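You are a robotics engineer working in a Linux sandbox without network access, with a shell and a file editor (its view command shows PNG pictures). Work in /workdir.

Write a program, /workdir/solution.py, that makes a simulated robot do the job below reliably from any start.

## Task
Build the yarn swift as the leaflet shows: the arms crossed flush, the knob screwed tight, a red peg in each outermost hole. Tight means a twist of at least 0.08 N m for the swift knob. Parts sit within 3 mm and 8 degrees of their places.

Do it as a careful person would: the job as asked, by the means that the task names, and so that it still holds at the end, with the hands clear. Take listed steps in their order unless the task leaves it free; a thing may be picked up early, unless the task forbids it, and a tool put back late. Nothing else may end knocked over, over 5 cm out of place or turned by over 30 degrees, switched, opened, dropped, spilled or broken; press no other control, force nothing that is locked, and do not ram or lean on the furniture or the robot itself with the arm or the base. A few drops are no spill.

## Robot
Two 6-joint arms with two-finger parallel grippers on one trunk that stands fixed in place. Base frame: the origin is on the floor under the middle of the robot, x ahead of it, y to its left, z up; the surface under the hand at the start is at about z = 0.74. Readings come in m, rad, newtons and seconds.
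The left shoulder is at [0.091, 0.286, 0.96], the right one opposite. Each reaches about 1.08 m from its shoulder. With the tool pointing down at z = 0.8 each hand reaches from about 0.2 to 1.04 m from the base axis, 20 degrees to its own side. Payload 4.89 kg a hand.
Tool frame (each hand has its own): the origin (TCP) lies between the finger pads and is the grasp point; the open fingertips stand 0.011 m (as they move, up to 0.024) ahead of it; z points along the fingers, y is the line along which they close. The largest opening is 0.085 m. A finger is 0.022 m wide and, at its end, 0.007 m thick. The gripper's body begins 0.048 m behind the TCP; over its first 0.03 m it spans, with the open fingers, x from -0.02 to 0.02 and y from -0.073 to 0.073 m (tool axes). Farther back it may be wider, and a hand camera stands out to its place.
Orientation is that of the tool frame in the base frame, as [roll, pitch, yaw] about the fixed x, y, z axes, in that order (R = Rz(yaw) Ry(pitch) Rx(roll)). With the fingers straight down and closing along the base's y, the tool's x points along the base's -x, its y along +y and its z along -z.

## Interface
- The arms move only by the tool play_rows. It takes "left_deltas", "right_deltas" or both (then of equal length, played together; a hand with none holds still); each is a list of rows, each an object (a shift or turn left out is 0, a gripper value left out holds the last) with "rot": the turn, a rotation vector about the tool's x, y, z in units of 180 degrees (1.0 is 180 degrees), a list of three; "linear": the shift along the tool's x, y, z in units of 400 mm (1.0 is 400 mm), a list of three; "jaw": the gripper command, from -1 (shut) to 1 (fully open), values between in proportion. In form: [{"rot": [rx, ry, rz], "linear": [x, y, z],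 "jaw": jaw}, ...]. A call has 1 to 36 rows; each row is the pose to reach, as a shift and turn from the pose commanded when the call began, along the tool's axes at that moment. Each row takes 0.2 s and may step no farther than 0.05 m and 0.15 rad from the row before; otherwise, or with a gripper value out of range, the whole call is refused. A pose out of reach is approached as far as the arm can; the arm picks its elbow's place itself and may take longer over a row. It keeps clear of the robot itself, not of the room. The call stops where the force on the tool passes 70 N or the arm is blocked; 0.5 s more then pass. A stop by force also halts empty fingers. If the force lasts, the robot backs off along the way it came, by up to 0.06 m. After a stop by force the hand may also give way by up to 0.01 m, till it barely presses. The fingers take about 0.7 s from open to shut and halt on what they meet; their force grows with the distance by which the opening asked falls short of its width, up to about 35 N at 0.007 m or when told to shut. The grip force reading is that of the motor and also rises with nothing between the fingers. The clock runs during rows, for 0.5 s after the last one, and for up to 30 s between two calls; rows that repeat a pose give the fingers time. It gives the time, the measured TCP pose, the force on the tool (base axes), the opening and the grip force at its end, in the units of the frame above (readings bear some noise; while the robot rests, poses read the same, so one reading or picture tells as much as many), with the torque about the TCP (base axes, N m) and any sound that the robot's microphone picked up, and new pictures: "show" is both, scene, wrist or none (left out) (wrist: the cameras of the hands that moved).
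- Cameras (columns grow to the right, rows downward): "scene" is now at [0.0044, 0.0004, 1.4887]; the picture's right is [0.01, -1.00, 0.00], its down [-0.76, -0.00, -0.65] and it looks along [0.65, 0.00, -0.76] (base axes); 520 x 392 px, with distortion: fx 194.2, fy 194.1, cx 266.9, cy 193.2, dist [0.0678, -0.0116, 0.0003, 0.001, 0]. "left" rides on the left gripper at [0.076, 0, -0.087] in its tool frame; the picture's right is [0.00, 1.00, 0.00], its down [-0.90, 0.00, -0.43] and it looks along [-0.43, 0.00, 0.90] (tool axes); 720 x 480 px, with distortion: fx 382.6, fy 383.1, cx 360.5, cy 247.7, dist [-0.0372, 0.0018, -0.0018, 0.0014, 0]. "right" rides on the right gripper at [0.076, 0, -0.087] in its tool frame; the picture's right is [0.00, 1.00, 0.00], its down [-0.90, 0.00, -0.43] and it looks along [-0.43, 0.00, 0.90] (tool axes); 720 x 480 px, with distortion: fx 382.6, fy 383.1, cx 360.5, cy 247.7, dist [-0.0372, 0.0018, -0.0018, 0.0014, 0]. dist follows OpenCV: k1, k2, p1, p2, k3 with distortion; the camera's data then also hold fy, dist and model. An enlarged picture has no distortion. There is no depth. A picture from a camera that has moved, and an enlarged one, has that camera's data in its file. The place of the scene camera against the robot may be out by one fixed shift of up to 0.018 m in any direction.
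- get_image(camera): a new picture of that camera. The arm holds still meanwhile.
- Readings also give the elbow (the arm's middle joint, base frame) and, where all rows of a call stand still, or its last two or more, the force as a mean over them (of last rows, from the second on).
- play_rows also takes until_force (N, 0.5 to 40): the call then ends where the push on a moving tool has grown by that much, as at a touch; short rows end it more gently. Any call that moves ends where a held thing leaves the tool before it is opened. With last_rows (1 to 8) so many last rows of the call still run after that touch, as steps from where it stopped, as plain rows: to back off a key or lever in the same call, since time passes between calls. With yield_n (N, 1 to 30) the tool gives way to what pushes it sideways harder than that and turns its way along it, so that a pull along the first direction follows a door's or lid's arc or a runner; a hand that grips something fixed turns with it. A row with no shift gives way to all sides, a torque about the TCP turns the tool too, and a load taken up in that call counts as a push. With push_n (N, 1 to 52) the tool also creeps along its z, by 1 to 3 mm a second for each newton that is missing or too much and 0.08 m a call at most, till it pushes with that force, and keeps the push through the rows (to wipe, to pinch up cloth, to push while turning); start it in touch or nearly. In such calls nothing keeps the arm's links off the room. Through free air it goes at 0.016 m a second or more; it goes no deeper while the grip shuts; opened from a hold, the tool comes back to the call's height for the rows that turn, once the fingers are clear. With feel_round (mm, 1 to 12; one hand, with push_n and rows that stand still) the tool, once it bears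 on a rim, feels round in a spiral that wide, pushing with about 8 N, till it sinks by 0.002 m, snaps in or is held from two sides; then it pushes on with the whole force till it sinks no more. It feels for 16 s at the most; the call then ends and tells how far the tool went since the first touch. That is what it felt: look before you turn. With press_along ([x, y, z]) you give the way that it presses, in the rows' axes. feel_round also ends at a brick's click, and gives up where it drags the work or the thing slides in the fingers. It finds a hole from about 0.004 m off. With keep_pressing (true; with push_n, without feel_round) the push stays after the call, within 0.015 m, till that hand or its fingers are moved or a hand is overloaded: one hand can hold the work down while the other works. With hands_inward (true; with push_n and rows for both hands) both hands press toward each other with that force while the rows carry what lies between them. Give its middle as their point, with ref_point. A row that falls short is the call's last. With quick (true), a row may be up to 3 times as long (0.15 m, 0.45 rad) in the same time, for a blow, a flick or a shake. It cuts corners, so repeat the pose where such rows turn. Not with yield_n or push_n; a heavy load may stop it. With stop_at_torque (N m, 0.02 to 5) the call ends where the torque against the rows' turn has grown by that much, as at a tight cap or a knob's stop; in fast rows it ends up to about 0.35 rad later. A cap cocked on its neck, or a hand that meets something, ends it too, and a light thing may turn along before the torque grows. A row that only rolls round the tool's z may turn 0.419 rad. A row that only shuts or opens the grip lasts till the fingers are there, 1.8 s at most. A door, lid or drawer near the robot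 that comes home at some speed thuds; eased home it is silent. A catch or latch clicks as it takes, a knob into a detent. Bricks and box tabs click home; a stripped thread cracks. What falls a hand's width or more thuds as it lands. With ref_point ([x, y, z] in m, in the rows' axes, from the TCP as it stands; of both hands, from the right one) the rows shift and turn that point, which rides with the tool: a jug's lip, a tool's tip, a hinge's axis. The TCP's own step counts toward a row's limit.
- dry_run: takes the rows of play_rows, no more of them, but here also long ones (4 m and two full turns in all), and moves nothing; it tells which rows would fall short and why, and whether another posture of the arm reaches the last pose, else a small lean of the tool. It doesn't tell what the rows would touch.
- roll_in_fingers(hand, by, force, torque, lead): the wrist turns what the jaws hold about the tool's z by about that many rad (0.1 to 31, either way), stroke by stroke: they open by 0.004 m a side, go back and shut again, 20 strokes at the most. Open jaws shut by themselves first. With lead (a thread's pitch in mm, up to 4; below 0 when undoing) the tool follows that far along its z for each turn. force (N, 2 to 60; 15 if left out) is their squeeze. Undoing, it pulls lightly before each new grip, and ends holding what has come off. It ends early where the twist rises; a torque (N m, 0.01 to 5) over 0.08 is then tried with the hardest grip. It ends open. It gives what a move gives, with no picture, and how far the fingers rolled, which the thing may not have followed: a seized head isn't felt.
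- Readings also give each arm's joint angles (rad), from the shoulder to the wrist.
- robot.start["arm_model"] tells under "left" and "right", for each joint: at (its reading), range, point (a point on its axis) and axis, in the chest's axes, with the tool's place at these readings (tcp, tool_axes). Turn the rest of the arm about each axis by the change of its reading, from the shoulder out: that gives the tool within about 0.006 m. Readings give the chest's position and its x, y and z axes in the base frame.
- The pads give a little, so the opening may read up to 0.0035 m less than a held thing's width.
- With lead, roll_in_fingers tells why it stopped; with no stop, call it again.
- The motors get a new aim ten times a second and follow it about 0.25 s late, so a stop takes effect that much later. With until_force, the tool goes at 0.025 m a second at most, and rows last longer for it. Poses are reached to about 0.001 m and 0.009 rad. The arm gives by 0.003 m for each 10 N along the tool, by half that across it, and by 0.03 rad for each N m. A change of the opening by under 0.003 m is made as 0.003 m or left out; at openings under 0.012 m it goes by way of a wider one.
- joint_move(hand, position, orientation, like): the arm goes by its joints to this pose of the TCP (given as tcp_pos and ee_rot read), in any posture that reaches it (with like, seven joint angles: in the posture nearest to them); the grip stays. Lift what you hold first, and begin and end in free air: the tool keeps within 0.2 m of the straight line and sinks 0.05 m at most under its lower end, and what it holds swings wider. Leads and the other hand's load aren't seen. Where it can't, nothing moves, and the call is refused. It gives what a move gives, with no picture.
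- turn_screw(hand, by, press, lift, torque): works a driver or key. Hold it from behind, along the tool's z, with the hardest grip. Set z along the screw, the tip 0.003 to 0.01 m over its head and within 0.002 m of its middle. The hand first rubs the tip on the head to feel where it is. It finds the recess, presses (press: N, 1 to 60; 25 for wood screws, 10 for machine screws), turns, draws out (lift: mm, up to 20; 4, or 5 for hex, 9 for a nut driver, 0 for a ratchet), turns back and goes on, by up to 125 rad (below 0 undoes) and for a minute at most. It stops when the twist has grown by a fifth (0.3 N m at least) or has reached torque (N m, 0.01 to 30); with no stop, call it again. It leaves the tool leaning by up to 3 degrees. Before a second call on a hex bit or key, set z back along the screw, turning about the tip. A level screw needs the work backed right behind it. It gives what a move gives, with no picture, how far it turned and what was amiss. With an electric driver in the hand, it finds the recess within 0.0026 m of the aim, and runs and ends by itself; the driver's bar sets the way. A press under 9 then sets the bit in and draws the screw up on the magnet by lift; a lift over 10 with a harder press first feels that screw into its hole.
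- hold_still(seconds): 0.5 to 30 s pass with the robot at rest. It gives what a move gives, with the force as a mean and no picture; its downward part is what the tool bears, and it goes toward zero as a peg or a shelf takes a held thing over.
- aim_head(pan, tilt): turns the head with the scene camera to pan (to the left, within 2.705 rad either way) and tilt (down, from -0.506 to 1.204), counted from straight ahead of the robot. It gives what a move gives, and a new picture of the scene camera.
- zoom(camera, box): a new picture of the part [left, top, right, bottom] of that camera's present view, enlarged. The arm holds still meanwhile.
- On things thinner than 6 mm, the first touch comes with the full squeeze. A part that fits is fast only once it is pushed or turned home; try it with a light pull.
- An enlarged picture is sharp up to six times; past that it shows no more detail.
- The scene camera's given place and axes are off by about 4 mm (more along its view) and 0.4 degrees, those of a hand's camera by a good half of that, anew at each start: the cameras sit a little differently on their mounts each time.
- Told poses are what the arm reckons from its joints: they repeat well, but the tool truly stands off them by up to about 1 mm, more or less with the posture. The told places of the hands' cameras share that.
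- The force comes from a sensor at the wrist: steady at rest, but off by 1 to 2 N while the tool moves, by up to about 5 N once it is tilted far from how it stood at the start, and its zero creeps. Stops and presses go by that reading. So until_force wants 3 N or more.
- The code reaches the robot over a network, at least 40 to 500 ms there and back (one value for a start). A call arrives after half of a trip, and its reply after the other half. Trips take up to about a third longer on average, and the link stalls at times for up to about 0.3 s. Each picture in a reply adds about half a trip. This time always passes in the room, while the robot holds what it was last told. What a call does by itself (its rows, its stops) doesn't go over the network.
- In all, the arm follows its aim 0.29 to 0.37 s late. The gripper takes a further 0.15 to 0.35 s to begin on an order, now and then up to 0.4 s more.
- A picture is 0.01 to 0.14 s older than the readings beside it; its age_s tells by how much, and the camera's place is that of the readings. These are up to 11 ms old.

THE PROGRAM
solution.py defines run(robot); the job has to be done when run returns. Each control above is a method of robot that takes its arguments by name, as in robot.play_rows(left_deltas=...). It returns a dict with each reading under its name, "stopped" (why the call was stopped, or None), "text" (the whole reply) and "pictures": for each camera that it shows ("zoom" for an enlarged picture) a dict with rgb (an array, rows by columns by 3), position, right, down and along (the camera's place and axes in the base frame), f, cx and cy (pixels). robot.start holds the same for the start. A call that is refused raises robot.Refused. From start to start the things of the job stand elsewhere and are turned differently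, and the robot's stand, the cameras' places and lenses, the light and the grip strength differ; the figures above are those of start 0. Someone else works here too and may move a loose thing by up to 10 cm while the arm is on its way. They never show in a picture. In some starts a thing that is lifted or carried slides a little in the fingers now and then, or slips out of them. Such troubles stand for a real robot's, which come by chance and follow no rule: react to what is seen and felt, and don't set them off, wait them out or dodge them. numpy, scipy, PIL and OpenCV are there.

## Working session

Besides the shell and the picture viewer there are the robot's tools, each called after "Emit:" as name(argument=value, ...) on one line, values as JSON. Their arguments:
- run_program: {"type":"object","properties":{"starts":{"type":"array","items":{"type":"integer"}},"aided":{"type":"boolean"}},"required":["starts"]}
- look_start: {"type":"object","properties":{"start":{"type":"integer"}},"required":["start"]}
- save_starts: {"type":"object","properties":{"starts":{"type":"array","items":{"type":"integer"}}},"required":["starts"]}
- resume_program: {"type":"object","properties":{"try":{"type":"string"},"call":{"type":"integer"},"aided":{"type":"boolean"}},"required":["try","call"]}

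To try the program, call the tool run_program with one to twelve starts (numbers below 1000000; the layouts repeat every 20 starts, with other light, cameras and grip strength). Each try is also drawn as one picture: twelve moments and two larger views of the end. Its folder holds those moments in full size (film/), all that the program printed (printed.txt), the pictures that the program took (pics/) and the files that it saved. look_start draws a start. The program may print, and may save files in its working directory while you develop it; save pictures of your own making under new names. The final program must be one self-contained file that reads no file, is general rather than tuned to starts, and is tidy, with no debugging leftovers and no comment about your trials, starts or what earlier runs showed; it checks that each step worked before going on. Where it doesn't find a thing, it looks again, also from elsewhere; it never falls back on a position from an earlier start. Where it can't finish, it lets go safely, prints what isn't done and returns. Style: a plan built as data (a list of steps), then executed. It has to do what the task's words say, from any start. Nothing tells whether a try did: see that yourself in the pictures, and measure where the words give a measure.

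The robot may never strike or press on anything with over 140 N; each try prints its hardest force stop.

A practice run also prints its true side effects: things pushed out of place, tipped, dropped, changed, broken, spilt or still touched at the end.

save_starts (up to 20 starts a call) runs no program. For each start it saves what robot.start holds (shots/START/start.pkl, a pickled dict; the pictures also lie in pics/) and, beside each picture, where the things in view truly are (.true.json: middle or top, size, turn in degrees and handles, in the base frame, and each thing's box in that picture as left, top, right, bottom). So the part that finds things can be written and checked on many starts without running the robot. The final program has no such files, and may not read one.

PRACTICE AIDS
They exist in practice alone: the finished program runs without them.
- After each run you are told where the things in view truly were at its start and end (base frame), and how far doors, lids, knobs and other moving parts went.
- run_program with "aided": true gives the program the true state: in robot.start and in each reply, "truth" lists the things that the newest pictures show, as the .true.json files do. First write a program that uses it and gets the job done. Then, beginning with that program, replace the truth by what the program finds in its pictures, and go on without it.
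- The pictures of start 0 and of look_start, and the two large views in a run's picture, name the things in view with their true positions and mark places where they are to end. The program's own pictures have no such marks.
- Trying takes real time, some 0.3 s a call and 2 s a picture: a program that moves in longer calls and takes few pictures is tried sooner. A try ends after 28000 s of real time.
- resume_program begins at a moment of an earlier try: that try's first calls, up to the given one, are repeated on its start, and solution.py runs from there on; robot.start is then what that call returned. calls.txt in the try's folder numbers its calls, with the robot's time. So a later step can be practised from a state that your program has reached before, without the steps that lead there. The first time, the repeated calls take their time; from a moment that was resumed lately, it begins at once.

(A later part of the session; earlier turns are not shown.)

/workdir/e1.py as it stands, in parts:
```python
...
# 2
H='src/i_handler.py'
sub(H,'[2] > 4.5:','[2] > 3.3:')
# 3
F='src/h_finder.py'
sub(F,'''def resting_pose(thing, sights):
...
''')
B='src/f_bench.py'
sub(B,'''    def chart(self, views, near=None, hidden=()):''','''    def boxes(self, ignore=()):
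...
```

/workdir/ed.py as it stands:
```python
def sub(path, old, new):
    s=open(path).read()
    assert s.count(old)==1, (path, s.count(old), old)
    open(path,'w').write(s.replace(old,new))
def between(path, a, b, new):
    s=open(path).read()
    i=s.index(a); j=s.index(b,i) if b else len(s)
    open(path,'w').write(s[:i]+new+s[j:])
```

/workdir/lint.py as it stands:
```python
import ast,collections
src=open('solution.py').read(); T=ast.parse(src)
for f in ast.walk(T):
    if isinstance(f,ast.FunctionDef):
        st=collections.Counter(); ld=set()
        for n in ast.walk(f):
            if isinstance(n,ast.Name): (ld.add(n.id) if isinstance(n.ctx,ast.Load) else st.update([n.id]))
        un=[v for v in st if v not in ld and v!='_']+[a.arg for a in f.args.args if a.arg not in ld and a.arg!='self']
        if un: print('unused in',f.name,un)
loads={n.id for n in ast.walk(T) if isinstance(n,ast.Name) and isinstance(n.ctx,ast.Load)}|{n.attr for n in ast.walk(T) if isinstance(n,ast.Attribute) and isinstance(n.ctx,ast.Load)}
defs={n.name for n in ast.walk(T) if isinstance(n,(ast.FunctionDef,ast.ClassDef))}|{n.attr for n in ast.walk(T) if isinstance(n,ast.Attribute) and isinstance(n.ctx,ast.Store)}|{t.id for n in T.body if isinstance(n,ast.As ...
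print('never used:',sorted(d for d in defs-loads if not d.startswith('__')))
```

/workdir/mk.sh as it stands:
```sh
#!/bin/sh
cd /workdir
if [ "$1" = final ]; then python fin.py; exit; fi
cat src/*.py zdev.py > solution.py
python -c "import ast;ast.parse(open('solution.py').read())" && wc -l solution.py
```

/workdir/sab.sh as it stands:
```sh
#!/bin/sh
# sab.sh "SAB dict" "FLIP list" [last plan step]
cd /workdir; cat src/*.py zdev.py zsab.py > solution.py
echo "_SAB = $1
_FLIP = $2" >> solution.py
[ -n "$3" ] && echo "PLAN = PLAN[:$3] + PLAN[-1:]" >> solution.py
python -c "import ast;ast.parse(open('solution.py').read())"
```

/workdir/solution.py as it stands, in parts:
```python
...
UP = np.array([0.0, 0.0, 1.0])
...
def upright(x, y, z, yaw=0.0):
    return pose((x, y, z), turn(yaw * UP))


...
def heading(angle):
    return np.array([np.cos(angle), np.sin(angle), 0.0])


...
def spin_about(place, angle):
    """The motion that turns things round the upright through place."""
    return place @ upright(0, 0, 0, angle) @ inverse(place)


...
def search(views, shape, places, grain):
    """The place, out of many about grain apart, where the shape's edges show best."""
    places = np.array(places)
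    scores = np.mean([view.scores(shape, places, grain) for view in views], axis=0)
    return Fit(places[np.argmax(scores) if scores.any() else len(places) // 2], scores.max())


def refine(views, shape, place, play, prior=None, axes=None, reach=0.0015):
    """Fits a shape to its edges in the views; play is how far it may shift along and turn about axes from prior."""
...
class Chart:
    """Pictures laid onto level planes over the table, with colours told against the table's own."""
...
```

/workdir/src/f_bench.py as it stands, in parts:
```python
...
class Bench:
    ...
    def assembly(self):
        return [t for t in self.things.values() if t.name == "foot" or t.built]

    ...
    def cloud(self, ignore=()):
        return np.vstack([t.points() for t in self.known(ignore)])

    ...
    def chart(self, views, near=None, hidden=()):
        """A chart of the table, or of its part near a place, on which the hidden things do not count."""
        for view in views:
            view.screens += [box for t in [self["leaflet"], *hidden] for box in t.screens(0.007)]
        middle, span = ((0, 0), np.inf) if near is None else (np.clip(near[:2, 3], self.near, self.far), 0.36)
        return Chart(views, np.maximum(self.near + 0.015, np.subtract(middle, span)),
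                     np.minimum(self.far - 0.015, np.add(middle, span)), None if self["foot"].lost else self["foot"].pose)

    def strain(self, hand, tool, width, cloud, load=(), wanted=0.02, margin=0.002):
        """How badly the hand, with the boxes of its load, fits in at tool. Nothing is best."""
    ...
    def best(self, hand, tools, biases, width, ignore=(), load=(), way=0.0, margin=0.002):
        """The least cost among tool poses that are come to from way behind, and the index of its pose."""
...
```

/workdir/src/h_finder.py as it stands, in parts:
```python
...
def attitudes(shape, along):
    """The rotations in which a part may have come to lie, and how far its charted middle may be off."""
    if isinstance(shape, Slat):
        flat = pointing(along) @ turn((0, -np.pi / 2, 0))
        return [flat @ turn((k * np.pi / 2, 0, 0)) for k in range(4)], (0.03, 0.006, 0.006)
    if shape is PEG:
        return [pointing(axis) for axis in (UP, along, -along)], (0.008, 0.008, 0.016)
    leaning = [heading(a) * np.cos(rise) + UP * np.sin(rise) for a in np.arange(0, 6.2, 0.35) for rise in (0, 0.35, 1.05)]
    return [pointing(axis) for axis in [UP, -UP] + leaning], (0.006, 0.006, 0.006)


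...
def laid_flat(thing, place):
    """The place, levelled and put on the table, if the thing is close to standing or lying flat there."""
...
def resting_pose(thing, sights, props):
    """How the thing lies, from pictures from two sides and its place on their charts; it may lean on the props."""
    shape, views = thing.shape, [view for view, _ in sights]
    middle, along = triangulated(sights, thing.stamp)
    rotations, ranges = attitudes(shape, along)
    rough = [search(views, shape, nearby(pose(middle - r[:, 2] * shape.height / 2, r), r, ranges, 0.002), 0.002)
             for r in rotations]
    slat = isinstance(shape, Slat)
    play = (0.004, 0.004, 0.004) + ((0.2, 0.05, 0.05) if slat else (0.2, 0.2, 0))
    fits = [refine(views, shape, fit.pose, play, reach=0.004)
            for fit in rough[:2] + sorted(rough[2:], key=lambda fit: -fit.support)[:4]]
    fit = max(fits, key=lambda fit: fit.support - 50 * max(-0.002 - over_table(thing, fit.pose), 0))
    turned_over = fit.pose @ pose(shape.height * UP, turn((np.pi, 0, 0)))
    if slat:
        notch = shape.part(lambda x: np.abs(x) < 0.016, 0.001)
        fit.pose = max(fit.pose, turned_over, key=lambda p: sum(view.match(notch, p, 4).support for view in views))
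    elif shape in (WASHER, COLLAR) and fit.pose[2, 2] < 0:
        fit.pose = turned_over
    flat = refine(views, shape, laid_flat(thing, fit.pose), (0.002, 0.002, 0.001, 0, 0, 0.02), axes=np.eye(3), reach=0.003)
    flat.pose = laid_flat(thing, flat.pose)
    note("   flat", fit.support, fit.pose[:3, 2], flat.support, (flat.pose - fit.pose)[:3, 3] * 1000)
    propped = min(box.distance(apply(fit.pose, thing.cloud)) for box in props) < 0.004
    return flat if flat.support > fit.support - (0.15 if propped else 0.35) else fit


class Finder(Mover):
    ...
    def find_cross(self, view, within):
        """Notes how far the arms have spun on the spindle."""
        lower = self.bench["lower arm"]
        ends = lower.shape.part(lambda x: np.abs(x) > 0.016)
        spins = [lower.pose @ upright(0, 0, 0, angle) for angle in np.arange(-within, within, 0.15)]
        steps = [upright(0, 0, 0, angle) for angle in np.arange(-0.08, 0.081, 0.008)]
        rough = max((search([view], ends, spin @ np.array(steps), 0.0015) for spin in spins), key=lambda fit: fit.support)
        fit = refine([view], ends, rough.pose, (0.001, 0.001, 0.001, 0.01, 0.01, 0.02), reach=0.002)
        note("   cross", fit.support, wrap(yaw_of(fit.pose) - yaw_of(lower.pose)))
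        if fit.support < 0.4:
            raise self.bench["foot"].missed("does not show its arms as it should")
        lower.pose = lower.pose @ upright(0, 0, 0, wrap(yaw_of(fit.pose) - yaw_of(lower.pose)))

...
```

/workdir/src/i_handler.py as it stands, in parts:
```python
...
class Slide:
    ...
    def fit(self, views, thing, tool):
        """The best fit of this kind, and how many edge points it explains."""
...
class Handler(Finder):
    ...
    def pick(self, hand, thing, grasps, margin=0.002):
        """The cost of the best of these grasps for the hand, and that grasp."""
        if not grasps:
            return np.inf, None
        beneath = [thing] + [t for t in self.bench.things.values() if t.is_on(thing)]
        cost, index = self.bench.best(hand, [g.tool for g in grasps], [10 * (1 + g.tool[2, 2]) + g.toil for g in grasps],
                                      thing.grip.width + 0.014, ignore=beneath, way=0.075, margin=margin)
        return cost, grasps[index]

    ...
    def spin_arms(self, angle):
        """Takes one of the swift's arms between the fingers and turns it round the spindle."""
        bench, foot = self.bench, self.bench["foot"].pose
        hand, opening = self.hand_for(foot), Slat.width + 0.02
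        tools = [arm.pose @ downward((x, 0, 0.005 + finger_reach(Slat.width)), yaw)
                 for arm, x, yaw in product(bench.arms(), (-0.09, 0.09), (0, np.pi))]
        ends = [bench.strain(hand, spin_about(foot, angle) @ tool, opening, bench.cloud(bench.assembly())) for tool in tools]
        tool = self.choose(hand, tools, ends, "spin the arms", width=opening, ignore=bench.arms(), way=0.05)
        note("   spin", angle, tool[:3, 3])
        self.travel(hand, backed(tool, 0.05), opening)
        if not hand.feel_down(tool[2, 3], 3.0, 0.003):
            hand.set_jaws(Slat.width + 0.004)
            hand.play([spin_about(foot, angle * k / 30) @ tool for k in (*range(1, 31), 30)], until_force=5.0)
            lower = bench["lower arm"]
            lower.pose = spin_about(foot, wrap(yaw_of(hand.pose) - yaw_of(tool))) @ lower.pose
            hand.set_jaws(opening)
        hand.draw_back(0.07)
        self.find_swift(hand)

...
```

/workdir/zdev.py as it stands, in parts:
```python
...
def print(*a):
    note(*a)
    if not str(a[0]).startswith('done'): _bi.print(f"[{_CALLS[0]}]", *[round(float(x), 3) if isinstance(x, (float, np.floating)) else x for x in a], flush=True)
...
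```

```bash
cd /workdir && cat > e2.py <<'EOF'
from ed import *
B,F,H='src/f_bench.py','src/h_finder.py','src/i_handler.py'
sub(B,'''        return Chart(views, np.maximum(self.near + 0.015, np.subtract(middle, span)),
                     np.minimum(self.far - 0.015, np.add(middle, span)), None if self["foot"].lost else self["foot"].pose)''',
'''        low = np.maximum(self.near + 0.015, np.subtract(middle, span))
        high = np.minimum(self.far - 0.015, np.add(middle, span))
        return Chart(views, low, high, None if self["foot"].lost else self["foot"].pose)''')
sub(F,'''    leaning = [heading(a) * np.cos(rise) + UP * np.sin(rise) for a in np.arange(0, 6.2, 0.35) for rise in (0, 0.35, 1.05)]''',
'''    leaning = [heading(bearing) * np.cos(rise) + UP * np.sin(rise)
               for bearing, rise in product(np.arange(0, 6.2, 0.35), (0, 0.35, 1.05))]''')
sub(F,'''    flat = refine(views, shape, laid_flat(thing, fit.pose), (0.002, 0.002, 0.001, 0, 0, 0.02), axes=np.eye(3), reach=0.003)''',
'''    play = 0.002, 0.002, 0.001, 0, 0, 0.02
    flat = refine(views, shape, laid_flat(thing, fit.pose), play, axes=np.eye(3), reach=0.003)''')
sub(F,'''        steps = [upright(0, 0, 0, angle) for angle in np.arange(-0.08, 0.081, 0.008)]
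        rough = max((search([view], ends, spin @ np.array(steps), 0.0015) for spin in spins), key=lambda fit: fit.support)''',
'''        steps = np.array([upright(0, 0, 0, angle) for angle in np.arange(-0.08, 0.081, 0.008)])
        rough = max((search([view], ends, spin @ steps, 0.0015) for spin in spins), key=lambda fit: fit.support)''')
sub(H,'''        cost, index = self.bench.best(hand, [g.tool for g in grasps], [10 * (1 + g.tool[2, 2]) + g.toil for g in grasps],
                                      thing.grip.width + 0.014, ignore=beneath, way=0.075, margin=margin)''',
'''        tools, biases = [g.tool for g in grasps], [10 * (1 + g.tool[2, 2]) + g.toil for g in grasps]
        cost, index = self.bench.best(hand, tools, biases, thing.grip.width + 0.014, beneath, way=0.075, margin=margin)''')
sub(H,'''        ends = [bench.strain(hand, spin_about(foot, angle) @ tool, opening, bench.cloud(bench.assembly())) for tool in tools]''',
'''        others = bench.cloud(bench.assembly())
        ends = [bench.strain(hand, spin_about(foot, angle) @ tool, opening, others) for tool in tools]''')
EOF
python e2.py && ./mk.sh final && awk 'length>120{print NR": "$0}' solution.py; python lint.py; wc -l solution.py; sed -n 95,135p solution.py | cat -A | cut -c1-100 | head -50
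```

```text
1985 lines; long: []
never used: ['run']
1985 solution.py
$
$
def spin_about(place, angle):$
    """The motion that turns things round the upright through place."""$
    return place @ upright(0, 0, 0, angle) @ inverse(place)$
$
$
def apart(a, b):$
    """The distance of two poses, seen from above."""$
    return np.linalg.norm(a[:2, 3] - b[:2, 3])$
$
$
def shortfall(value, wanted, least):$
    """A cost: nothing at the wanted value or more, 1 at the least, and forbidding below that."""$
    return np.maximum((wanted - value) / (wanted - least), 0) ** 2 + FORBIDDEN * (value < least)$
$
$
# ---------------------------------------------------------------- shapes of the parts$
$
def ring(radius, z, x=0.0, count=48):$
    """Points and tangents of a level circle."""$
    angle = np.linspace(0, 2 * np.pi, count, endpoint=False)$
    cos, sin = np.cos(angle), np.sin(angle)$
    return (np.column_stack([x + radius * cos, radius * sin, np.full(count, z)]),$
            np.column_stack([-sin, cos, np.zeros(count)]))$
$
$
def line(start, end, spacing):$
    """Points and tangents of a straight edge."""$
    start, end = np.array(start, float), np.array(end, float)$
    length = np.linalg.norm(end - start)$
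    count = max(1, round(length / spacing))$
    share = (np.arange(count)[:, None] + 0.5) / count$
    return start + share * (end - start), np.tile((end - start) / length, (count, 1))$
$
$
def joined(edges):$
    return np.vstack([edge[0] for edge in edges]), np.vstack([edge[1] for edge in edges])$
$
$
def unhidden(edges, eye, inside):$
```

Emit:
run_program(starts=[200,201,202,203,204,207,208,210,211,215,216,219], aided=false)

```text
start 200: the program ran to its end; ended at 808 s after 310 calls; force stops 0; side effects: none; picture: runs/041_start200/film.png
truly, at the start (base frame, m): swift foot middle [0.772, 0.074, 0.797], turned 93.0 degrees; white glide washer middle [0.732, -0.272, 0.755], turned -114.0 degrees; swift arm middle [0.5, 0.234, 0.748], turned 119.0 degrees; swift arm middle [0.592, -0.288, 0.748], turned -89.0 degrees; red swift peg middle [0.691, 0.373, 0.799], turned -96.0 degrees; red swift peg middle [0.686, 0.324, 0.799], turned -96.0 degrees; red swift peg middle [0.68, 0.274, 0.799], turned -96.0 degrees; red swift peg middle [0.675, 0.224, 0.799], turned -96.0 degrees; brass collar middle [0.698, -0.07, 0.746], turned 178.0 degrees; swift knob middle [0.754, -0.111, 0.757], turned 125.0 degrees; washer rest middle [0.732, -0.272, 0.746], turned -114.0 degrees; peg block middle [0.683, 0.299, 0.752], turned -96.0 degrees; swift leaflet middle [0.978, -0.038, 0.873], turned -86.0 degrees
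truly, at the end (base frame, m): swift foot middle [0.49, -0.004, 0.797], turned 89.0 degrees; swift arm middle [0.49, -0.005, 0.822], turned -174.0 degrees; swift arm middle [0.49, -0.005, 0.822], turned 96.0 degrees; red swift peg middle [0.473, 0.164, 0.865], turned -143.0 degrees; red swift peg middle [0.508, -0.174, 0.865], turned -143.0 degrees; red swift peg middle [0.66, 0.013, 0.865], turned 124.0 degrees; red swift peg middle [0.321, -0.022, 0.865], turned 127.0 degrees; brass collar middle [0.489, -0.004, 0.836], turned 116.0 degrees; swift knob middle [0.49, -0.004, 0.86], turned 120.0 degrees
done: find the parts
done: calibrate the left camera
done: calibrate the right camera
done: stand the foot where the arms have room
done: put the washer on the spindle
done: put on the arm with its notch up
done: cross it with the arm with its notch down
done: put on the collar
done: screw the knob tight
done: set the first peg
set the second peg: the second peg missed its hole
done: set the second peg
done: set the third peg
done: set the fourth peg
done: take the hands clear

start 201: the program ran to its end; ended at 775 s after 309 calls; force stops 0; side effects: none; picture: runs/041_start201/film.png
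truly, at the start (base frame, m): swift foot middle [0.645, 0.051, 0.797], turned -121.0 degrees; white glide washer middle [0.608, -0.11, 0.755], turned -89.0 degrees; swift arm middle [0.462, 0.326, 0.748], turned -98.0 degrees; swift arm middle [0.473, -0.261, 0.748], turned -97.0 degrees; red swift peg middle [0.608, 0.384, 0.799], turned -80.0 degrees; red swift peg middle [0.617, 0.335, 0.799], turned -80.0 degrees; red swift peg middle [0.626, 0.286, 0.799], turned -80.0 degrees; red swift peg middle [0.635, 0.236, 0.799], turned -80.0 degrees; brass collar middle [0.328, -0.138, 0.746], turned -145.0 degrees; swift knob middle [0.596, -0.323, 0.757], turned 72.0 degrees; washer rest middle [0.608, -0.11, 0.746], turned -89.0 degrees; swift leaflet middle [0.863, 0.012, 0.873], turned -90.0 degrees; peg block middle [0.621, 0.31, 0.752], turned -80.0 degrees
truly, at the end (base frame, m): swift foot middle [0.58, 0.04, 0.797], turned -122.0 degrees; swift arm middle [0.581, 0.04, 0.822], turned 134.0 degrees; swift arm middle [0.58, 0.041, 0.822], turned -136.0 degrees; red swift peg middle [0.458, -0.077, 0.865], turned 164.0 degrees; red swift peg middle [0.703, 0.158, 0.865], turned -79.0 degrees; red swift peg middle [0.463, 0.164, 0.865], turned 15.0 degrees; red swift peg middle [0.698, -0.083, 0.865], turned 15.0 degrees; brass collar middle [0.58, 0.04, 0.836], turned -145.0 degrees; swift knob middle [0.58, 0.04, 0.86], turned 91.0 degrees
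done: find the parts
done: calibrate the left camera
done: calibrate the right camera
done: stand the foot where the arms have room
done: put the washer on the spindle
done: put on the arm with its notch up
done: cross it with the arm with its notch down
done: put on the collar
done: screw the knob tight
done: set the first peg
done: set the second peg
done: set the third peg
done: set the fourth peg
done: take the hands clear

start 202: the program ran to its end; ended at 830 s after 297 calls; force stops 0; side effects: none; picture: runs/041_start202/film.png
truly, at the start (base frame, m): swift foot middle [0.709, 0.038, 0.797], turned 82.0 degrees; white glide washer middle [0.689, -0.174, 0.755], turned -107.0 degrees; swift arm middle [0.423, 0.185, 0.748], turned 97.0 degrees; swift arm middle [0.587, -0.319, 0.748], turned -99.0 degrees; red swift peg middle [0.63, 0.352, 0.799], turned -76.0 degrees; red swift peg middle [0.642, 0.303, 0.799], turned -76.0 degrees; red swift peg middle [0.654, 0.255, 0.799], turned -76.0 degrees; red swift peg middle [0.666, 0.206, 0.799], turned -76.0 degrees; brass collar middle [0.804, -0.173, 0.746], turned 126.0 degrees; swift knob middle [0.801, -0.411, 0.757], turned 57.0 degrees; washer rest middle [0.689, -0.174, 0.746], turned -107.0 degrees; peg block middle [0.648, 0.279, 0.752], turned -76.0 degrees
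truly, at the end (base frame, m): swift foot middle [0.64, 0.025, 0.797], turned 74.0 degrees; white glide washer middle [0.64, 0.025, 0.812], turned -97.0 degrees; swift arm middle [0.641, 0.025, 0.822], turned -162.0 degrees; swift arm middle [0.641, 0.025, 0.822], turned -71.0 degrees; red swift peg middle [0.695, -0.136, 0.865], turned -10.0 degrees; red swift peg middle [0.586, 0.186, 0.865], turned -10.0 degrees; red swift peg middle [0.802, 0.079, 0.865], turned -101.0 degrees; red swift peg middle [0.48, -0.028, 0.866], turned 139.0 degrees; brass collar middle [0.64, 0.025, 0.836], turned 123.0 degrees; swift knob middle [0.64, 0.025, 0.86], turned 69.0 degrees
done: find the parts
done: calibrate the left camera
done: calibrate the right camera
done: stand the foot where the arms have room
done: put the washer on the spindle
done: put on the arm with its notch up
done: cross it with the arm with its notch down
done: put on the collar
done: screw the knob tight
done: set the first peg
done: set the second peg
done: set the third peg
done: set the fourth peg
done: take the hands clear

start 203: the program ran to its end; ended at 709 s after 300 calls; force stops 0; side effects: none; picture: runs/041_start203/film.png
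truly, at the start (base frame, m): swift foot middle [0.535, 0.19, 0.797], turned -69.0 degrees; white glide washer middle [0.709, -0.15, 0.755], turned -118.0 degrees; swift arm middle [0.817, 0.425, 0.748], turned -95.0 degrees; swift arm middle [0.581, -0.221, 0.748], turned -88.0 degrees; red swift peg middle [0.706, 0.366, 0.799], turned -95.0 degrees; red swift peg middle [0.701, 0.316, 0.799], turned -95.0 degrees; red swift peg middle [0.697, 0.267, 0.799], turned -95.0 degrees; red swift peg middle [0.692, 0.217, 0.799], turned -95.0 degrees; brass collar middle [0.792, -0.269, 0.746], turned -151.0 degrees; swift knob middle [0.512, -0.077, 0.757], turned 59.0 degrees; peg block middle [0.699, 0.292, 0.752], turned -95.0 degrees; washer rest middle [0.709, -0.15, 0.746], turned -118.0 degrees
truly, at the end (base frame, m): swift foot middle [0.535, 0.19, 0.797], turned -72.0 degrees; swift arm middle [0.536, 0.191, 0.822], turned -114.0 degrees; swift arm middle [0.536, 0.191, 0.822], turned 155.0 degrees; red swift peg middle [0.381, 0.262, 0.865], turned -105.0 degrees; red swift peg middle [0.69, 0.12, 0.866], turned 35.0 degrees; red swift peg middle [0.465, 0.036, 0.865], turned -177.0 degrees; red swift peg middle [0.606, 0.346, 0.865], turned -55.0 degrees; brass collar middle [0.535, 0.191, 0.836], turned -131.0 degrees; swift knob middle [0.535, 0.19, 0.86], turned 56.0 degrees
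done: find the parts
done: calibrate the left camera
done: calibrate the right camera
done: stand the foot where the arms have room
put the washer on the spindle: the washer slipped out of the fingers
done: put the washer on the spindle
done: put on the arm with its notch up
done: cross it with the arm with its notch down
done: put on the collar
done: screw the knob tight
done: set the first peg
done: set the second peg
done: set the third peg
done: set the fourth peg
done: take the hands clear

start 204: the program ran to its end; ended at 772 s after 313 calls; force stops 0; side effects: none; picture: runs/041_start204/film.png
truly, at the start (base frame, m): swift foot middle [0.677, 0.074, 0.797], turned 107.0 degrees; white glide washer middle [0.685, -0.105, 0.755], turned -72.0 degrees; swift arm middle [0.474, 0.348, 0.748], turned -97.0 degrees; swift arm middle [0.517, -0.253, 0.748], turned -89.0 degrees; red swift peg middle [0.592, 0.413, 0.799], turned -83.0 degrees; red swift peg middle [0.598, 0.363, 0.799], turned -83.0 degrees; red swift peg middle [0.604, 0.313, 0.799], turned -83.0 degrees; red swift peg middle [0.61, 0.264, 0.799], turned -83.0 degrees; brass collar middle [0.742, -0.189, 0.746], turned 124.0 degrees; swift knob middle [0.425, -0.088, 0.757], turned 47.0 degrees; washer rest middle [0.685, -0.105, 0.746], turned -72.0 degrees; peg block middle [0.601, 0.338, 0.752], turned -83.0 degrees; swift leaflet middle [0.891, 0.067, 0.873], turned -90.0 degrees
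truly, at the end (base frame, m): swift foot middle [0.567, 0.099, 0.797], turned 102.0 degrees; swift arm middle [0.567, 0.099, 0.822], turned -154.0 degrees; swift arm middle [0.567, 0.099, 0.822], turned -64.0 degrees; red swift peg middle [0.641, -0.055, 0.865], turned -124.0 degrees; red swift peg middle [0.495, 0.252, 0.865], turned -125.0 degrees; red swift peg middle [0.414, 0.025, 0.865], turned -94.0 degrees; red swift peg middle [0.72, 0.172, 0.865], turned -93.0 degrees; brass collar middle [0.567, 0.099, 0.836], turned 120.0 degrees; swift knob middle [0.567, 0.099, 0.86], turned 43.0 degrees
done: find the parts
calibrate the left camera: the left camera's pictures of the foot disagree
done: calibrate the left camera
done: calibrate the right camera
done: stand the foot where the arms have room
done: put the washer on the spindle
done: put on the arm with its notch up
done: cross it with the arm with its notch down
done: put on the collar
done: screw the knob tight
done: set the first peg
done: set the second peg
done: set the third peg
done: set the fourth peg
done: take the hands clear

start 207: the program ran to its end; ended at 1034 s after 410 calls; force stops 0; side effects: none; picture: runs/041_start207/film.png
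truly, at the start (base frame, m): swift foot middle [0.706, 0.061, 0.797], turned -177.0 degrees; white glide washer middle [0.72, -0.1, 0.755], turned -120.0 degrees; swift arm middle [0.471, 0.173, 0.748], turned -75.0 degrees; swift arm middle [0.588, -0.306, 0.748], turned -83.0 degrees; red swift peg middle [0.755, 0.332, 0.799], turned -87.0 degrees; red swift peg middle [0.757, 0.282, 0.799], turned -87.0 degrees; red swift peg middle [0.76, 0.232, 0.799], turned -87.0 degrees; red swift peg middle [0.762, 0.183, 0.799], turned -87.0 degrees; brass collar middle [0.549, -0.056, 0.746], turned -177.0 degrees; swift knob middle [0.687, -0.314, 0.757], turned -141.0 degrees; washer rest middle [0.72, -0.1, 0.746], turned -120.0 degrees; peg block middle [0.758, 0.257, 0.752], turned -87.0 degrees
truly, at the end (base frame, m): swift foot middle [0.43, -0.096, 0.797], turned -178.0 degrees; swift arm middle [0.43, -0.096, 0.822], turned -120.0 degrees; swift arm middle [0.43, -0.095, 0.822], turned -30.0 degrees; red swift peg middle [0.577, -0.182, 0.865], turned -90.0 degrees; red swift peg middle [0.284, -0.009, 0.866], turned -132.0 degrees; red swift peg middle [0.345, -0.243, 0.865], turned 84.0 degrees; red swift peg middle [0.516, 0.051, 0.865], turned -60.0 degrees; brass collar middle [0.43, -0.096, 0.836], turned -178.0 degrees; swift knob middle [0.43, -0.096, 0.86], turned -142.0 degrees
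done: find the parts
done: calibrate the left camera
done: calibrate the right camera
done: stand the foot where the arms have room
done: put the washer on the spindle
done: put on the arm with its notch up
done: cross it with the arm with its notch down
put on the collar: the collar does not sit in its place
done: put on the collar
done: screw the knob tight
done: set the first peg
set the second peg: the second peg slipped out of the fingers
set the second peg: the second peg slipped out of the fingers
done: set the second peg
done: set the third peg
done: set the fourth peg
done: take the hands clear

start 208: the program ran to its end; ended at 776 s after 308 calls; force stops 0; side effects: none; picture: runs/041_start208/film.png
truly, at the start (base frame, m): swift foot middle [0.587, 0.052, 0.797], turned 165.0 degrees; white glide washer middle [0.477, -0.185, 0.755], turned -61.0 degrees; swift arm middle [0.357, 0.205, 0.748], turned 85.0 degrees; swift arm middle [0.348, -0.212, 0.748], turned -103.0 degrees; red swift peg middle [0.592, 0.375, 0.799], turned -73.0 degrees; red swift peg middle [0.606, 0.328, 0.799], turned -73.0 degrees; red swift peg middle [0.62, 0.28, 0.799], turned -73.0 degrees; red swift peg middle [0.634, 0.232, 0.799], turned -73.0 degrees; brass collar middle [0.627, -0.335, 0.746], turned 30.0 degrees; swift knob middle [0.647, -0.116, 0.757], turned -26.0 degrees; peg block middle [0.613, 0.304, 0.752], turned -73.0 degrees; washer rest middle [0.477, -0.185, 0.746], turned -61.0 degrees; swift leaflet middle [0.838, -0.129, 0.873], turned -89.0 degrees
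truly, at the end (base frame, m): swift foot middle [0.506, 0.055, 0.797], turned 164.0 degrees; swift arm middle [0.507, 0.055, 0.822], turned 179.0 degrees; swift arm middle [0.507, 0.056, 0.822], turned -91.0 degrees; red swift peg middle [0.504, -0.115, 0.865], turned -31.0 degrees; red swift peg middle [0.509, 0.226, 0.865], turned -31.0 degrees; red swift peg middle [0.677, 0.053, 0.865], turned -121.0 degrees; red swift peg middle [0.337, 0.058, 0.866], turned -120.0 degrees; brass collar middle [0.507, 0.055, 0.836], turned 50.0 degrees; swift knob middle [0.506, 0.055, 0.86], turned -13.0 degrees
done: find the parts
done: calibrate the left camera
done: calibrate the right camera
done: stand the foot where the arms have room
done: put the washer on the spindle
done: put on the arm with its notch up
done: cross it with the arm with its notch down
done: put on the collar
screw the knob tight: the knob has moved
done: screw the knob tight
done: set the first peg
done: set the second peg
done: set the third peg
done: set the fourth peg
done: take the hands clear

start 210: the program ran to its end; ended at 833 s after 325 calls; force stops 0; side effects: none; picture: runs/041_start210/film.png
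truly, at the start (base frame, m): swift foot middle [0.679, 0.004, 0.797], turned 132.0 degrees; white glide washer middle [0.775, -0.193, 0.755], turned -116.0 degrees; swift arm middle [0.495, 0.344, 0.748], turned 69.0 degrees; swift arm middle [0.613, -0.325, 0.748], turned -95.0 degrees; red swift peg middle [0.716, 0.343, 0.799], turned -88.0 degrees; red swift peg middle [0.718, 0.293, 0.799], turned -88.0 degrees; red swift peg middle [0.72, 0.243, 0.799], turned -88.0 degrees; red swift peg middle [0.722, 0.193, 0.799], turned -88.0 degrees; brass collar middle [0.693, -0.14, 0.746], turned 45.0 degrees; swift knob middle [0.378, -0.235, 0.757], turned 4.0 degrees; peg block middle [0.719, 0.268, 0.752], turned -88.0 degrees; washer rest middle [0.775, -0.193, 0.746], turned -116.0 degrees; swift leaflet middle [0.975, -0.125, 0.873], turned -94.0 degrees
truly, at the end (base frame, m): swift foot middle [0.611, -0.005, 0.797], turned 132.0 degrees; swift arm middle [0.611, -0.005, 0.822], turned -8.0 degrees; swift arm middle [0.611, -0.004, 0.822], turned -98.0 degrees; red swift peg middle [0.587, -0.172, 0.865], turned -159.0 degrees; red swift peg middle [0.635, 0.164, 0.865], turned -38.0 degrees; red swift peg middle [0.443, 0.019, 0.865], turned -128.0 degrees; red swift peg middle [0.78, -0.028, 0.865], turned 111.0 degrees; brass collar middle [0.611, -0.005, 0.836], turned 45.0 degrees; swift knob middle [0.611, -0.005, 0.86], turned 9.0 degrees
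done: find the parts
done: calibrate the left camera
done: calibrate the right camera
done: stand the foot where the arms have room
done: put the washer on the spindle
done: put on the arm with its notch up
done: cross it with the arm with its notch down
done: put on the collar
screw the knob tight: the knob is not between the fingers
done: screw the knob tight
set the first peg: the first peg missed its hole
done: set the first peg
done: set the second peg
done: set the third peg
done: set the fourth peg
done: take the hands clear

start 211: the program ran to its end; ended at 740 s after 307 calls; force stops 0; side effects: none; picture: runs/041_start211/film.png
truly, at the start (base frame, m): swift foot middle [0.639, 0.063, 0.797], turned 81.0 degrees; white glide washer middle [0.645, -0.129, 0.755], turned -84.0 degrees; swift arm middle [0.395, 0.188, 0.748], turned -98.0 degrees; swift arm middle [0.491, -0.283, 0.748], turned -88.0 degrees; red swift peg middle [0.665, 0.408, 0.799], turned -125.0 degrees; red swift peg middle [0.636, 0.367, 0.799], turned -125.0 degrees; red swift peg middle [0.607, 0.326, 0.799], turned -125.0 degrees; red swift peg middle [0.579, 0.285, 0.799], turned -125.0 degrees; brass collar middle [0.379, -0.071, 0.746], turned 89.0 degrees; swift knob middle [0.62, -0.307, 0.757], turned -33.0 degrees; peg block middle [0.622, 0.347, 0.752], turned -125.0 degrees; washer rest middle [0.645, -0.129, 0.746], turned -84.0 degrees; swift leaflet middle [0.888, -0.027, 0.873], turned -88.0 degrees
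truly, at the end (base frame, m): swift foot middle [0.596, 0.04, 0.797], turned 79.0 degrees; swift arm middle [0.597, 0.04, 0.822], turned -46.0 degrees; swift arm middle [0.596, 0.04, 0.822], turned 44.0 degrees; red swift peg middle [0.719, 0.158, 0.865], turned 164.0 degrees; red swift peg middle [0.474, -0.078, 0.865], turned 164.0 degrees; red swift peg middle [0.715, -0.081, 0.865], turned -106.0 degrees; red swift peg middle [0.478, 0.162, 0.866], turned -106.0 degrees; brass collar middle [0.596, 0.04, 0.836], turned 87.0 degrees; swift knob middle [0.596, 0.04, 0.86], turned -15.0 degrees
done: find the parts
done: calibrate the left camera
done: calibrate the right camera
done: stand the foot where the arms have room
done: put the washer on the spindle
done: put on the arm with its notch up
done: cross it with the arm with its notch down
done: put on the collar
done: screw the knob tight
done: set the first peg
done: set the second peg
done: set the third peg
done: set the fourth peg
done: take the hands clear

start 215: the program ran to its end; ended at 785 s after 308 calls; force stops 0; side effects: none; picture: runs/041_start215/film.png
truly, at the start (base frame, m): swift foot middle [0.579, 0.001, 0.797], turned -112.0 degrees; white glide washer middle [0.618, -0.194, 0.755], turned -94.0 degrees; swift arm middle [0.792, 0.335, 0.748], turned -67.0 degrees; swift arm middle [0.436, -0.202, 0.748], turned -89.0 degrees; red swift peg middle [0.577, 0.321, 0.799], turned -117.0 degrees; red swift peg middle [0.555, 0.276, 0.799], turned -117.0 degrees; red swift peg middle [0.532, 0.232, 0.799], turned -117.0 degrees; red swift peg middle [0.509, 0.187, 0.799], turned -117.0 degrees; brass collar middle [0.709, -0.278, 0.746], turned 58.0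 degrees; swift knob middle [0.662, -0.335, 0.757], turned -110.0 degrees; washer rest middle [0.618, -0.194, 0.746], turned -94.0 degrees; peg block middle [0.543, 0.254, 0.752], turned -117.0 degrees; swift leaflet middle [0.877, -0.12, 0.873], turned -92.0 degrees
truly, at the end (base frame, m): swift foot middle [0.578, -0.016, 0.797], turned -116.0 degrees; swift arm middle [0.578, -0.016, 0.822], turned -48.0 degrees; swift arm middle [0.578, -0.016, 0.822], turned -138.0 degrees; red swift peg middle [0.452, -0.13, 0.865], turned 163.0 degrees; red swift peg middle [0.705, 0.098, 0.865], turned 163.0 degrees; red swift peg middle [0.692, -0.142, 0.865], turned -107.0 degrees; red swift peg middle [0.464, 0.11, 0.865], turned -108.0 degrees; brass collar middle [0.578, -0.016, 0.836], turned 56.0 degrees; swift knob middle [0.578, -0.016, 0.86], turned -114.0 degrees
done: find the parts
calibrate the left camera: the left camera's pictures of the foot disagree
done: calibrate the left camera
done: calibrate the right camera
done: stand the foot where the arms have room
put the washer on the spindle: the washer slipped out of the fingers
done: put the washer on the spindle
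done: put on the arm with its notch up
done: cross it with the arm with its notch down
done: put on the collar
done: screw the knob tight
done: set the first peg
done: set the second peg
done: set the third peg
done: set the fourth peg
done: take the hands clear

start 216: the program ran to its end; ended at 689 s after 294 calls; force stops 0; side effects: none; picture: runs/041_start216/film.png
truly, at the start (base frame, m): swift foot middle [0.629, 0.001, 0.797], turned 25.0 degrees; white glide washer middle [0.623, -0.182, 0.755], turned -77.0 degrees; swift arm middle [0.412, 0.325, 0.748], turned 101.0 degrees; swift arm middle [0.507, -0.359, 0.748], turned -94.0 degrees; red swift peg middle [0.687, 0.305, 0.799], turned -82.0 degrees; red swift peg middle [0.694, 0.256, 0.799], turned -82.0 degrees; red swift peg middle [0.7, 0.206, 0.799], turned -82.0 degrees; red swift peg middle [0.707, 0.156, 0.799], turned -82.0 degrees; brass collar middle [0.746, -0.338, 0.746], turned 102.0 degrees; swift knob middle [0.428, -0.208, 0.757], turned 61.0 degrees; washer rest middle [0.623, -0.182, 0.746], turned -77.0 degrees; peg block middle [0.697, 0.231, 0.752], turned -82.0 degrees; swift leaflet middle [0.884, -0.041, 0.873], turned -92.0 degrees
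truly, at the end (base frame, m): swift foot middle [0.582, -0.02, 0.797], turned 25.0 degrees; swift arm middle [0.582, -0.021, 0.822], turned -149.0 degrees; swift arm middle [0.581, -0.02, 0.822], turned -59.0 degrees; red swift peg middle [0.669, -0.167, 0.865], turned 3.0 degrees; red swift peg middle [0.495, 0.126, 0.865], turned 3.0 degrees; red swift peg middle [0.728, 0.066, 0.865], turned -88.0 degrees; red swift peg middle [0.436, -0.108, 0.865], turned -87.0 degrees; brass collar middle [0.582, -0.02, 0.836], turned 102.0 degrees; swift knob middle [0.582, -0.02, 0.86], turned 61.0 degrees
done: find the parts
done: calibrate the left camera
done: calibrate the right camera
done: stand the foot where the arms have room
done: put the washer on the spindle
done: put on the arm with its notch up
done: cross it with the arm with its notch down
done: put on the collar
done: screw the knob tight
done: set the first peg
done: set the second peg
done: set the third peg
done: set the fourth peg
done: take the hands clear

start 219: the program ran to its end; ended at 791 s after 302 calls; force stops 0; side effects: none; picture: runs/041_start219/film.png
truly, at the start (base frame, m): swift foot middle [0.67, -0.002, 0.797], turned -86.0 degrees; white glide washer middle [0.604, -0.147, 0.755], turned -83.0 degrees; swift arm middle [0.383, 0.071, 0.748], turned 88.0 degrees; swift arm middle [0.486, -0.311, 0.748], turned -100.0 degrees; red swift peg middle [0.581, 0.417, 0.799], turned -95.0 degrees; red swift peg middle [0.577, 0.367, 0.799], turned -95.0 degrees; red swift peg middle [0.573, 0.317, 0.799], turned -95.0 degrees; red swift peg middle [0.569, 0.267, 0.799], turned -95.0 degrees; brass collar middle [0.587, -0.304, 0.746], turned -15.0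 degrees; swift knob middle [0.711, -0.175, 0.757], turned -108.0 degrees; peg block middle [0.575, 0.342, 0.752], turned -95.0 degrees; washer rest middle [0.604, -0.147, 0.746], turned -83.0 degrees; swift leaflet middle [0.881, 0.004, 0.873], turned -92.0 degrees
truly, at the end (base frame, m): swift foot middle [0.581, 0.024, 0.797], turned -87.0 degrees; swift arm middle [0.581, 0.024, 0.822], turned 142.0 degrees; swift arm middle [0.581, 0.023, 0.822], turned -128.0 degrees; red swift peg middle [0.477, -0.111, 0.865], turned 172.0 degrees; red swift peg middle [0.685, 0.157, 0.866], turned 172.0 degrees; red swift peg middle [0.716, -0.081, 0.865], turned -98.0 degrees; red swift peg middle [0.447, 0.128, 0.865], turned -98.0 degrees; brass collar middle [0.581, 0.024, 0.836], turned 5.0 degrees; swift knob middle [0.581, 0.024, 0.86], turned -103.0 degrees
done: find the parts
done: calibrate the left camera
done: calibrate the right camera
stand the foot where the arms have room: the foot has moved
done: stand the foot where the arms have room
done: put the washer on the spindle
done: put on the arm with its notch up
done: cross it with the arm with its notch down
done: put on the collar
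done: screw the knob tight
done: set the first peg
done: set the second peg
done: set the third peg
done: set the fourth peg
done: take the hands clear
```

```bash
cd /workdir && cp solution.py final_041.py; ls runs/041_start207/film; python -c "
from PIL import Image
print(Image.open('runs/041_start207/film.png').size)"
```

```text
00_0s.png
01_34s.png
02_56s.png
03_106s.png
04_142s.png
05_208s.png
06_262s.png
07_405s.png
08_565s.png
09_780s.png
10_917s.png
11_1034s.png
(1280, 1000)
```

View /workdir/runs/041_start207/film.png

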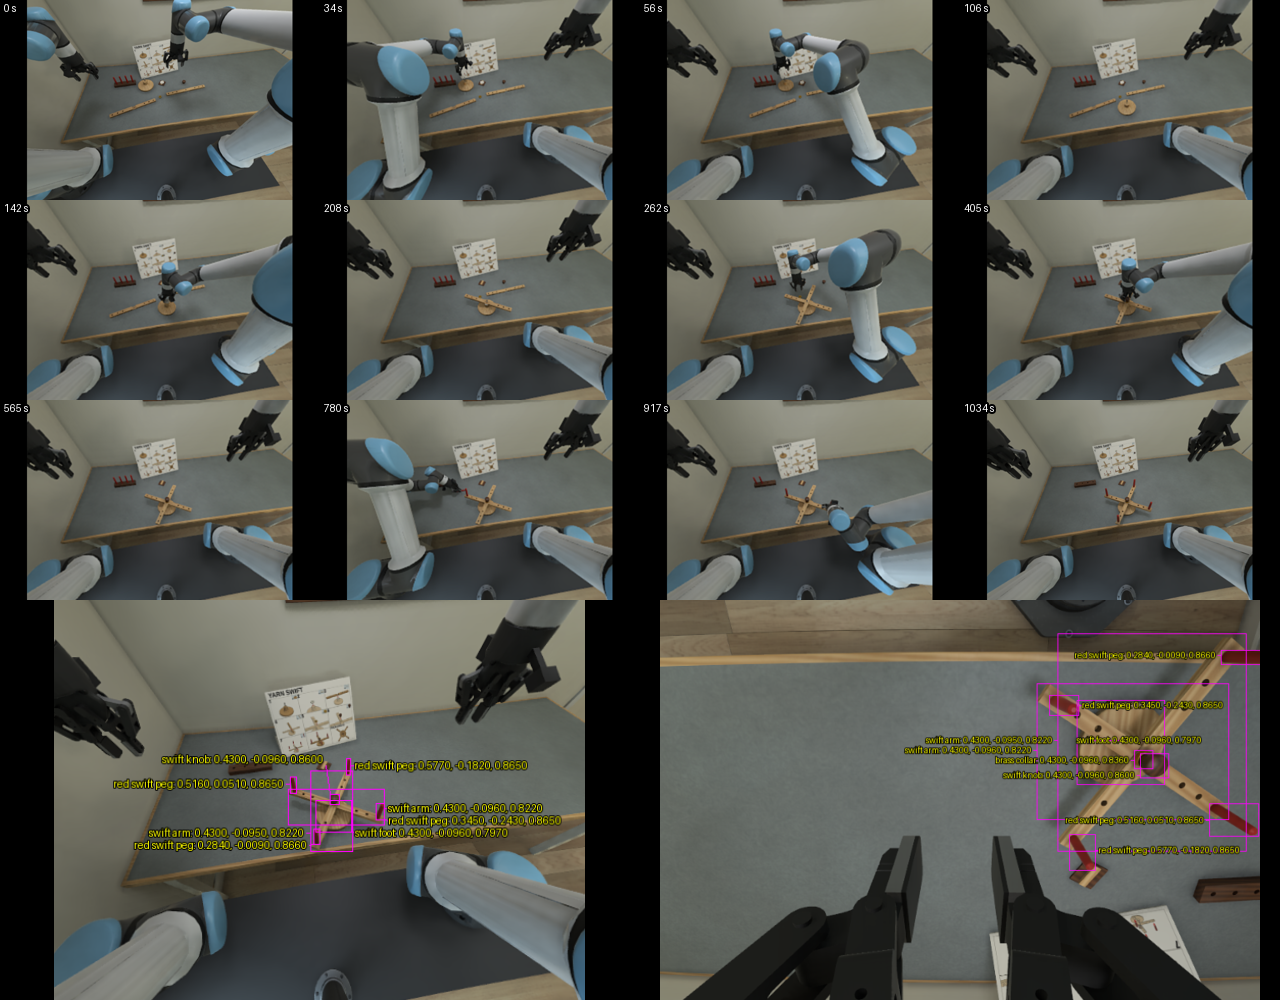

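```bash
cd /workdir && ./sab.sh "{'foot':((0.2,0.9),(0,0.08),(-0.08,0.08)),'lower arm':((0.7,1.0),(0,0.1),(-0.1,0.1)),'upper arm':((0.7,1.0),(0,0.1),(-0.1,0.1))}" "['cock']" 9 && echo "ATTEMPTS = 5" >> solution.py
```

```text
(no output)
```

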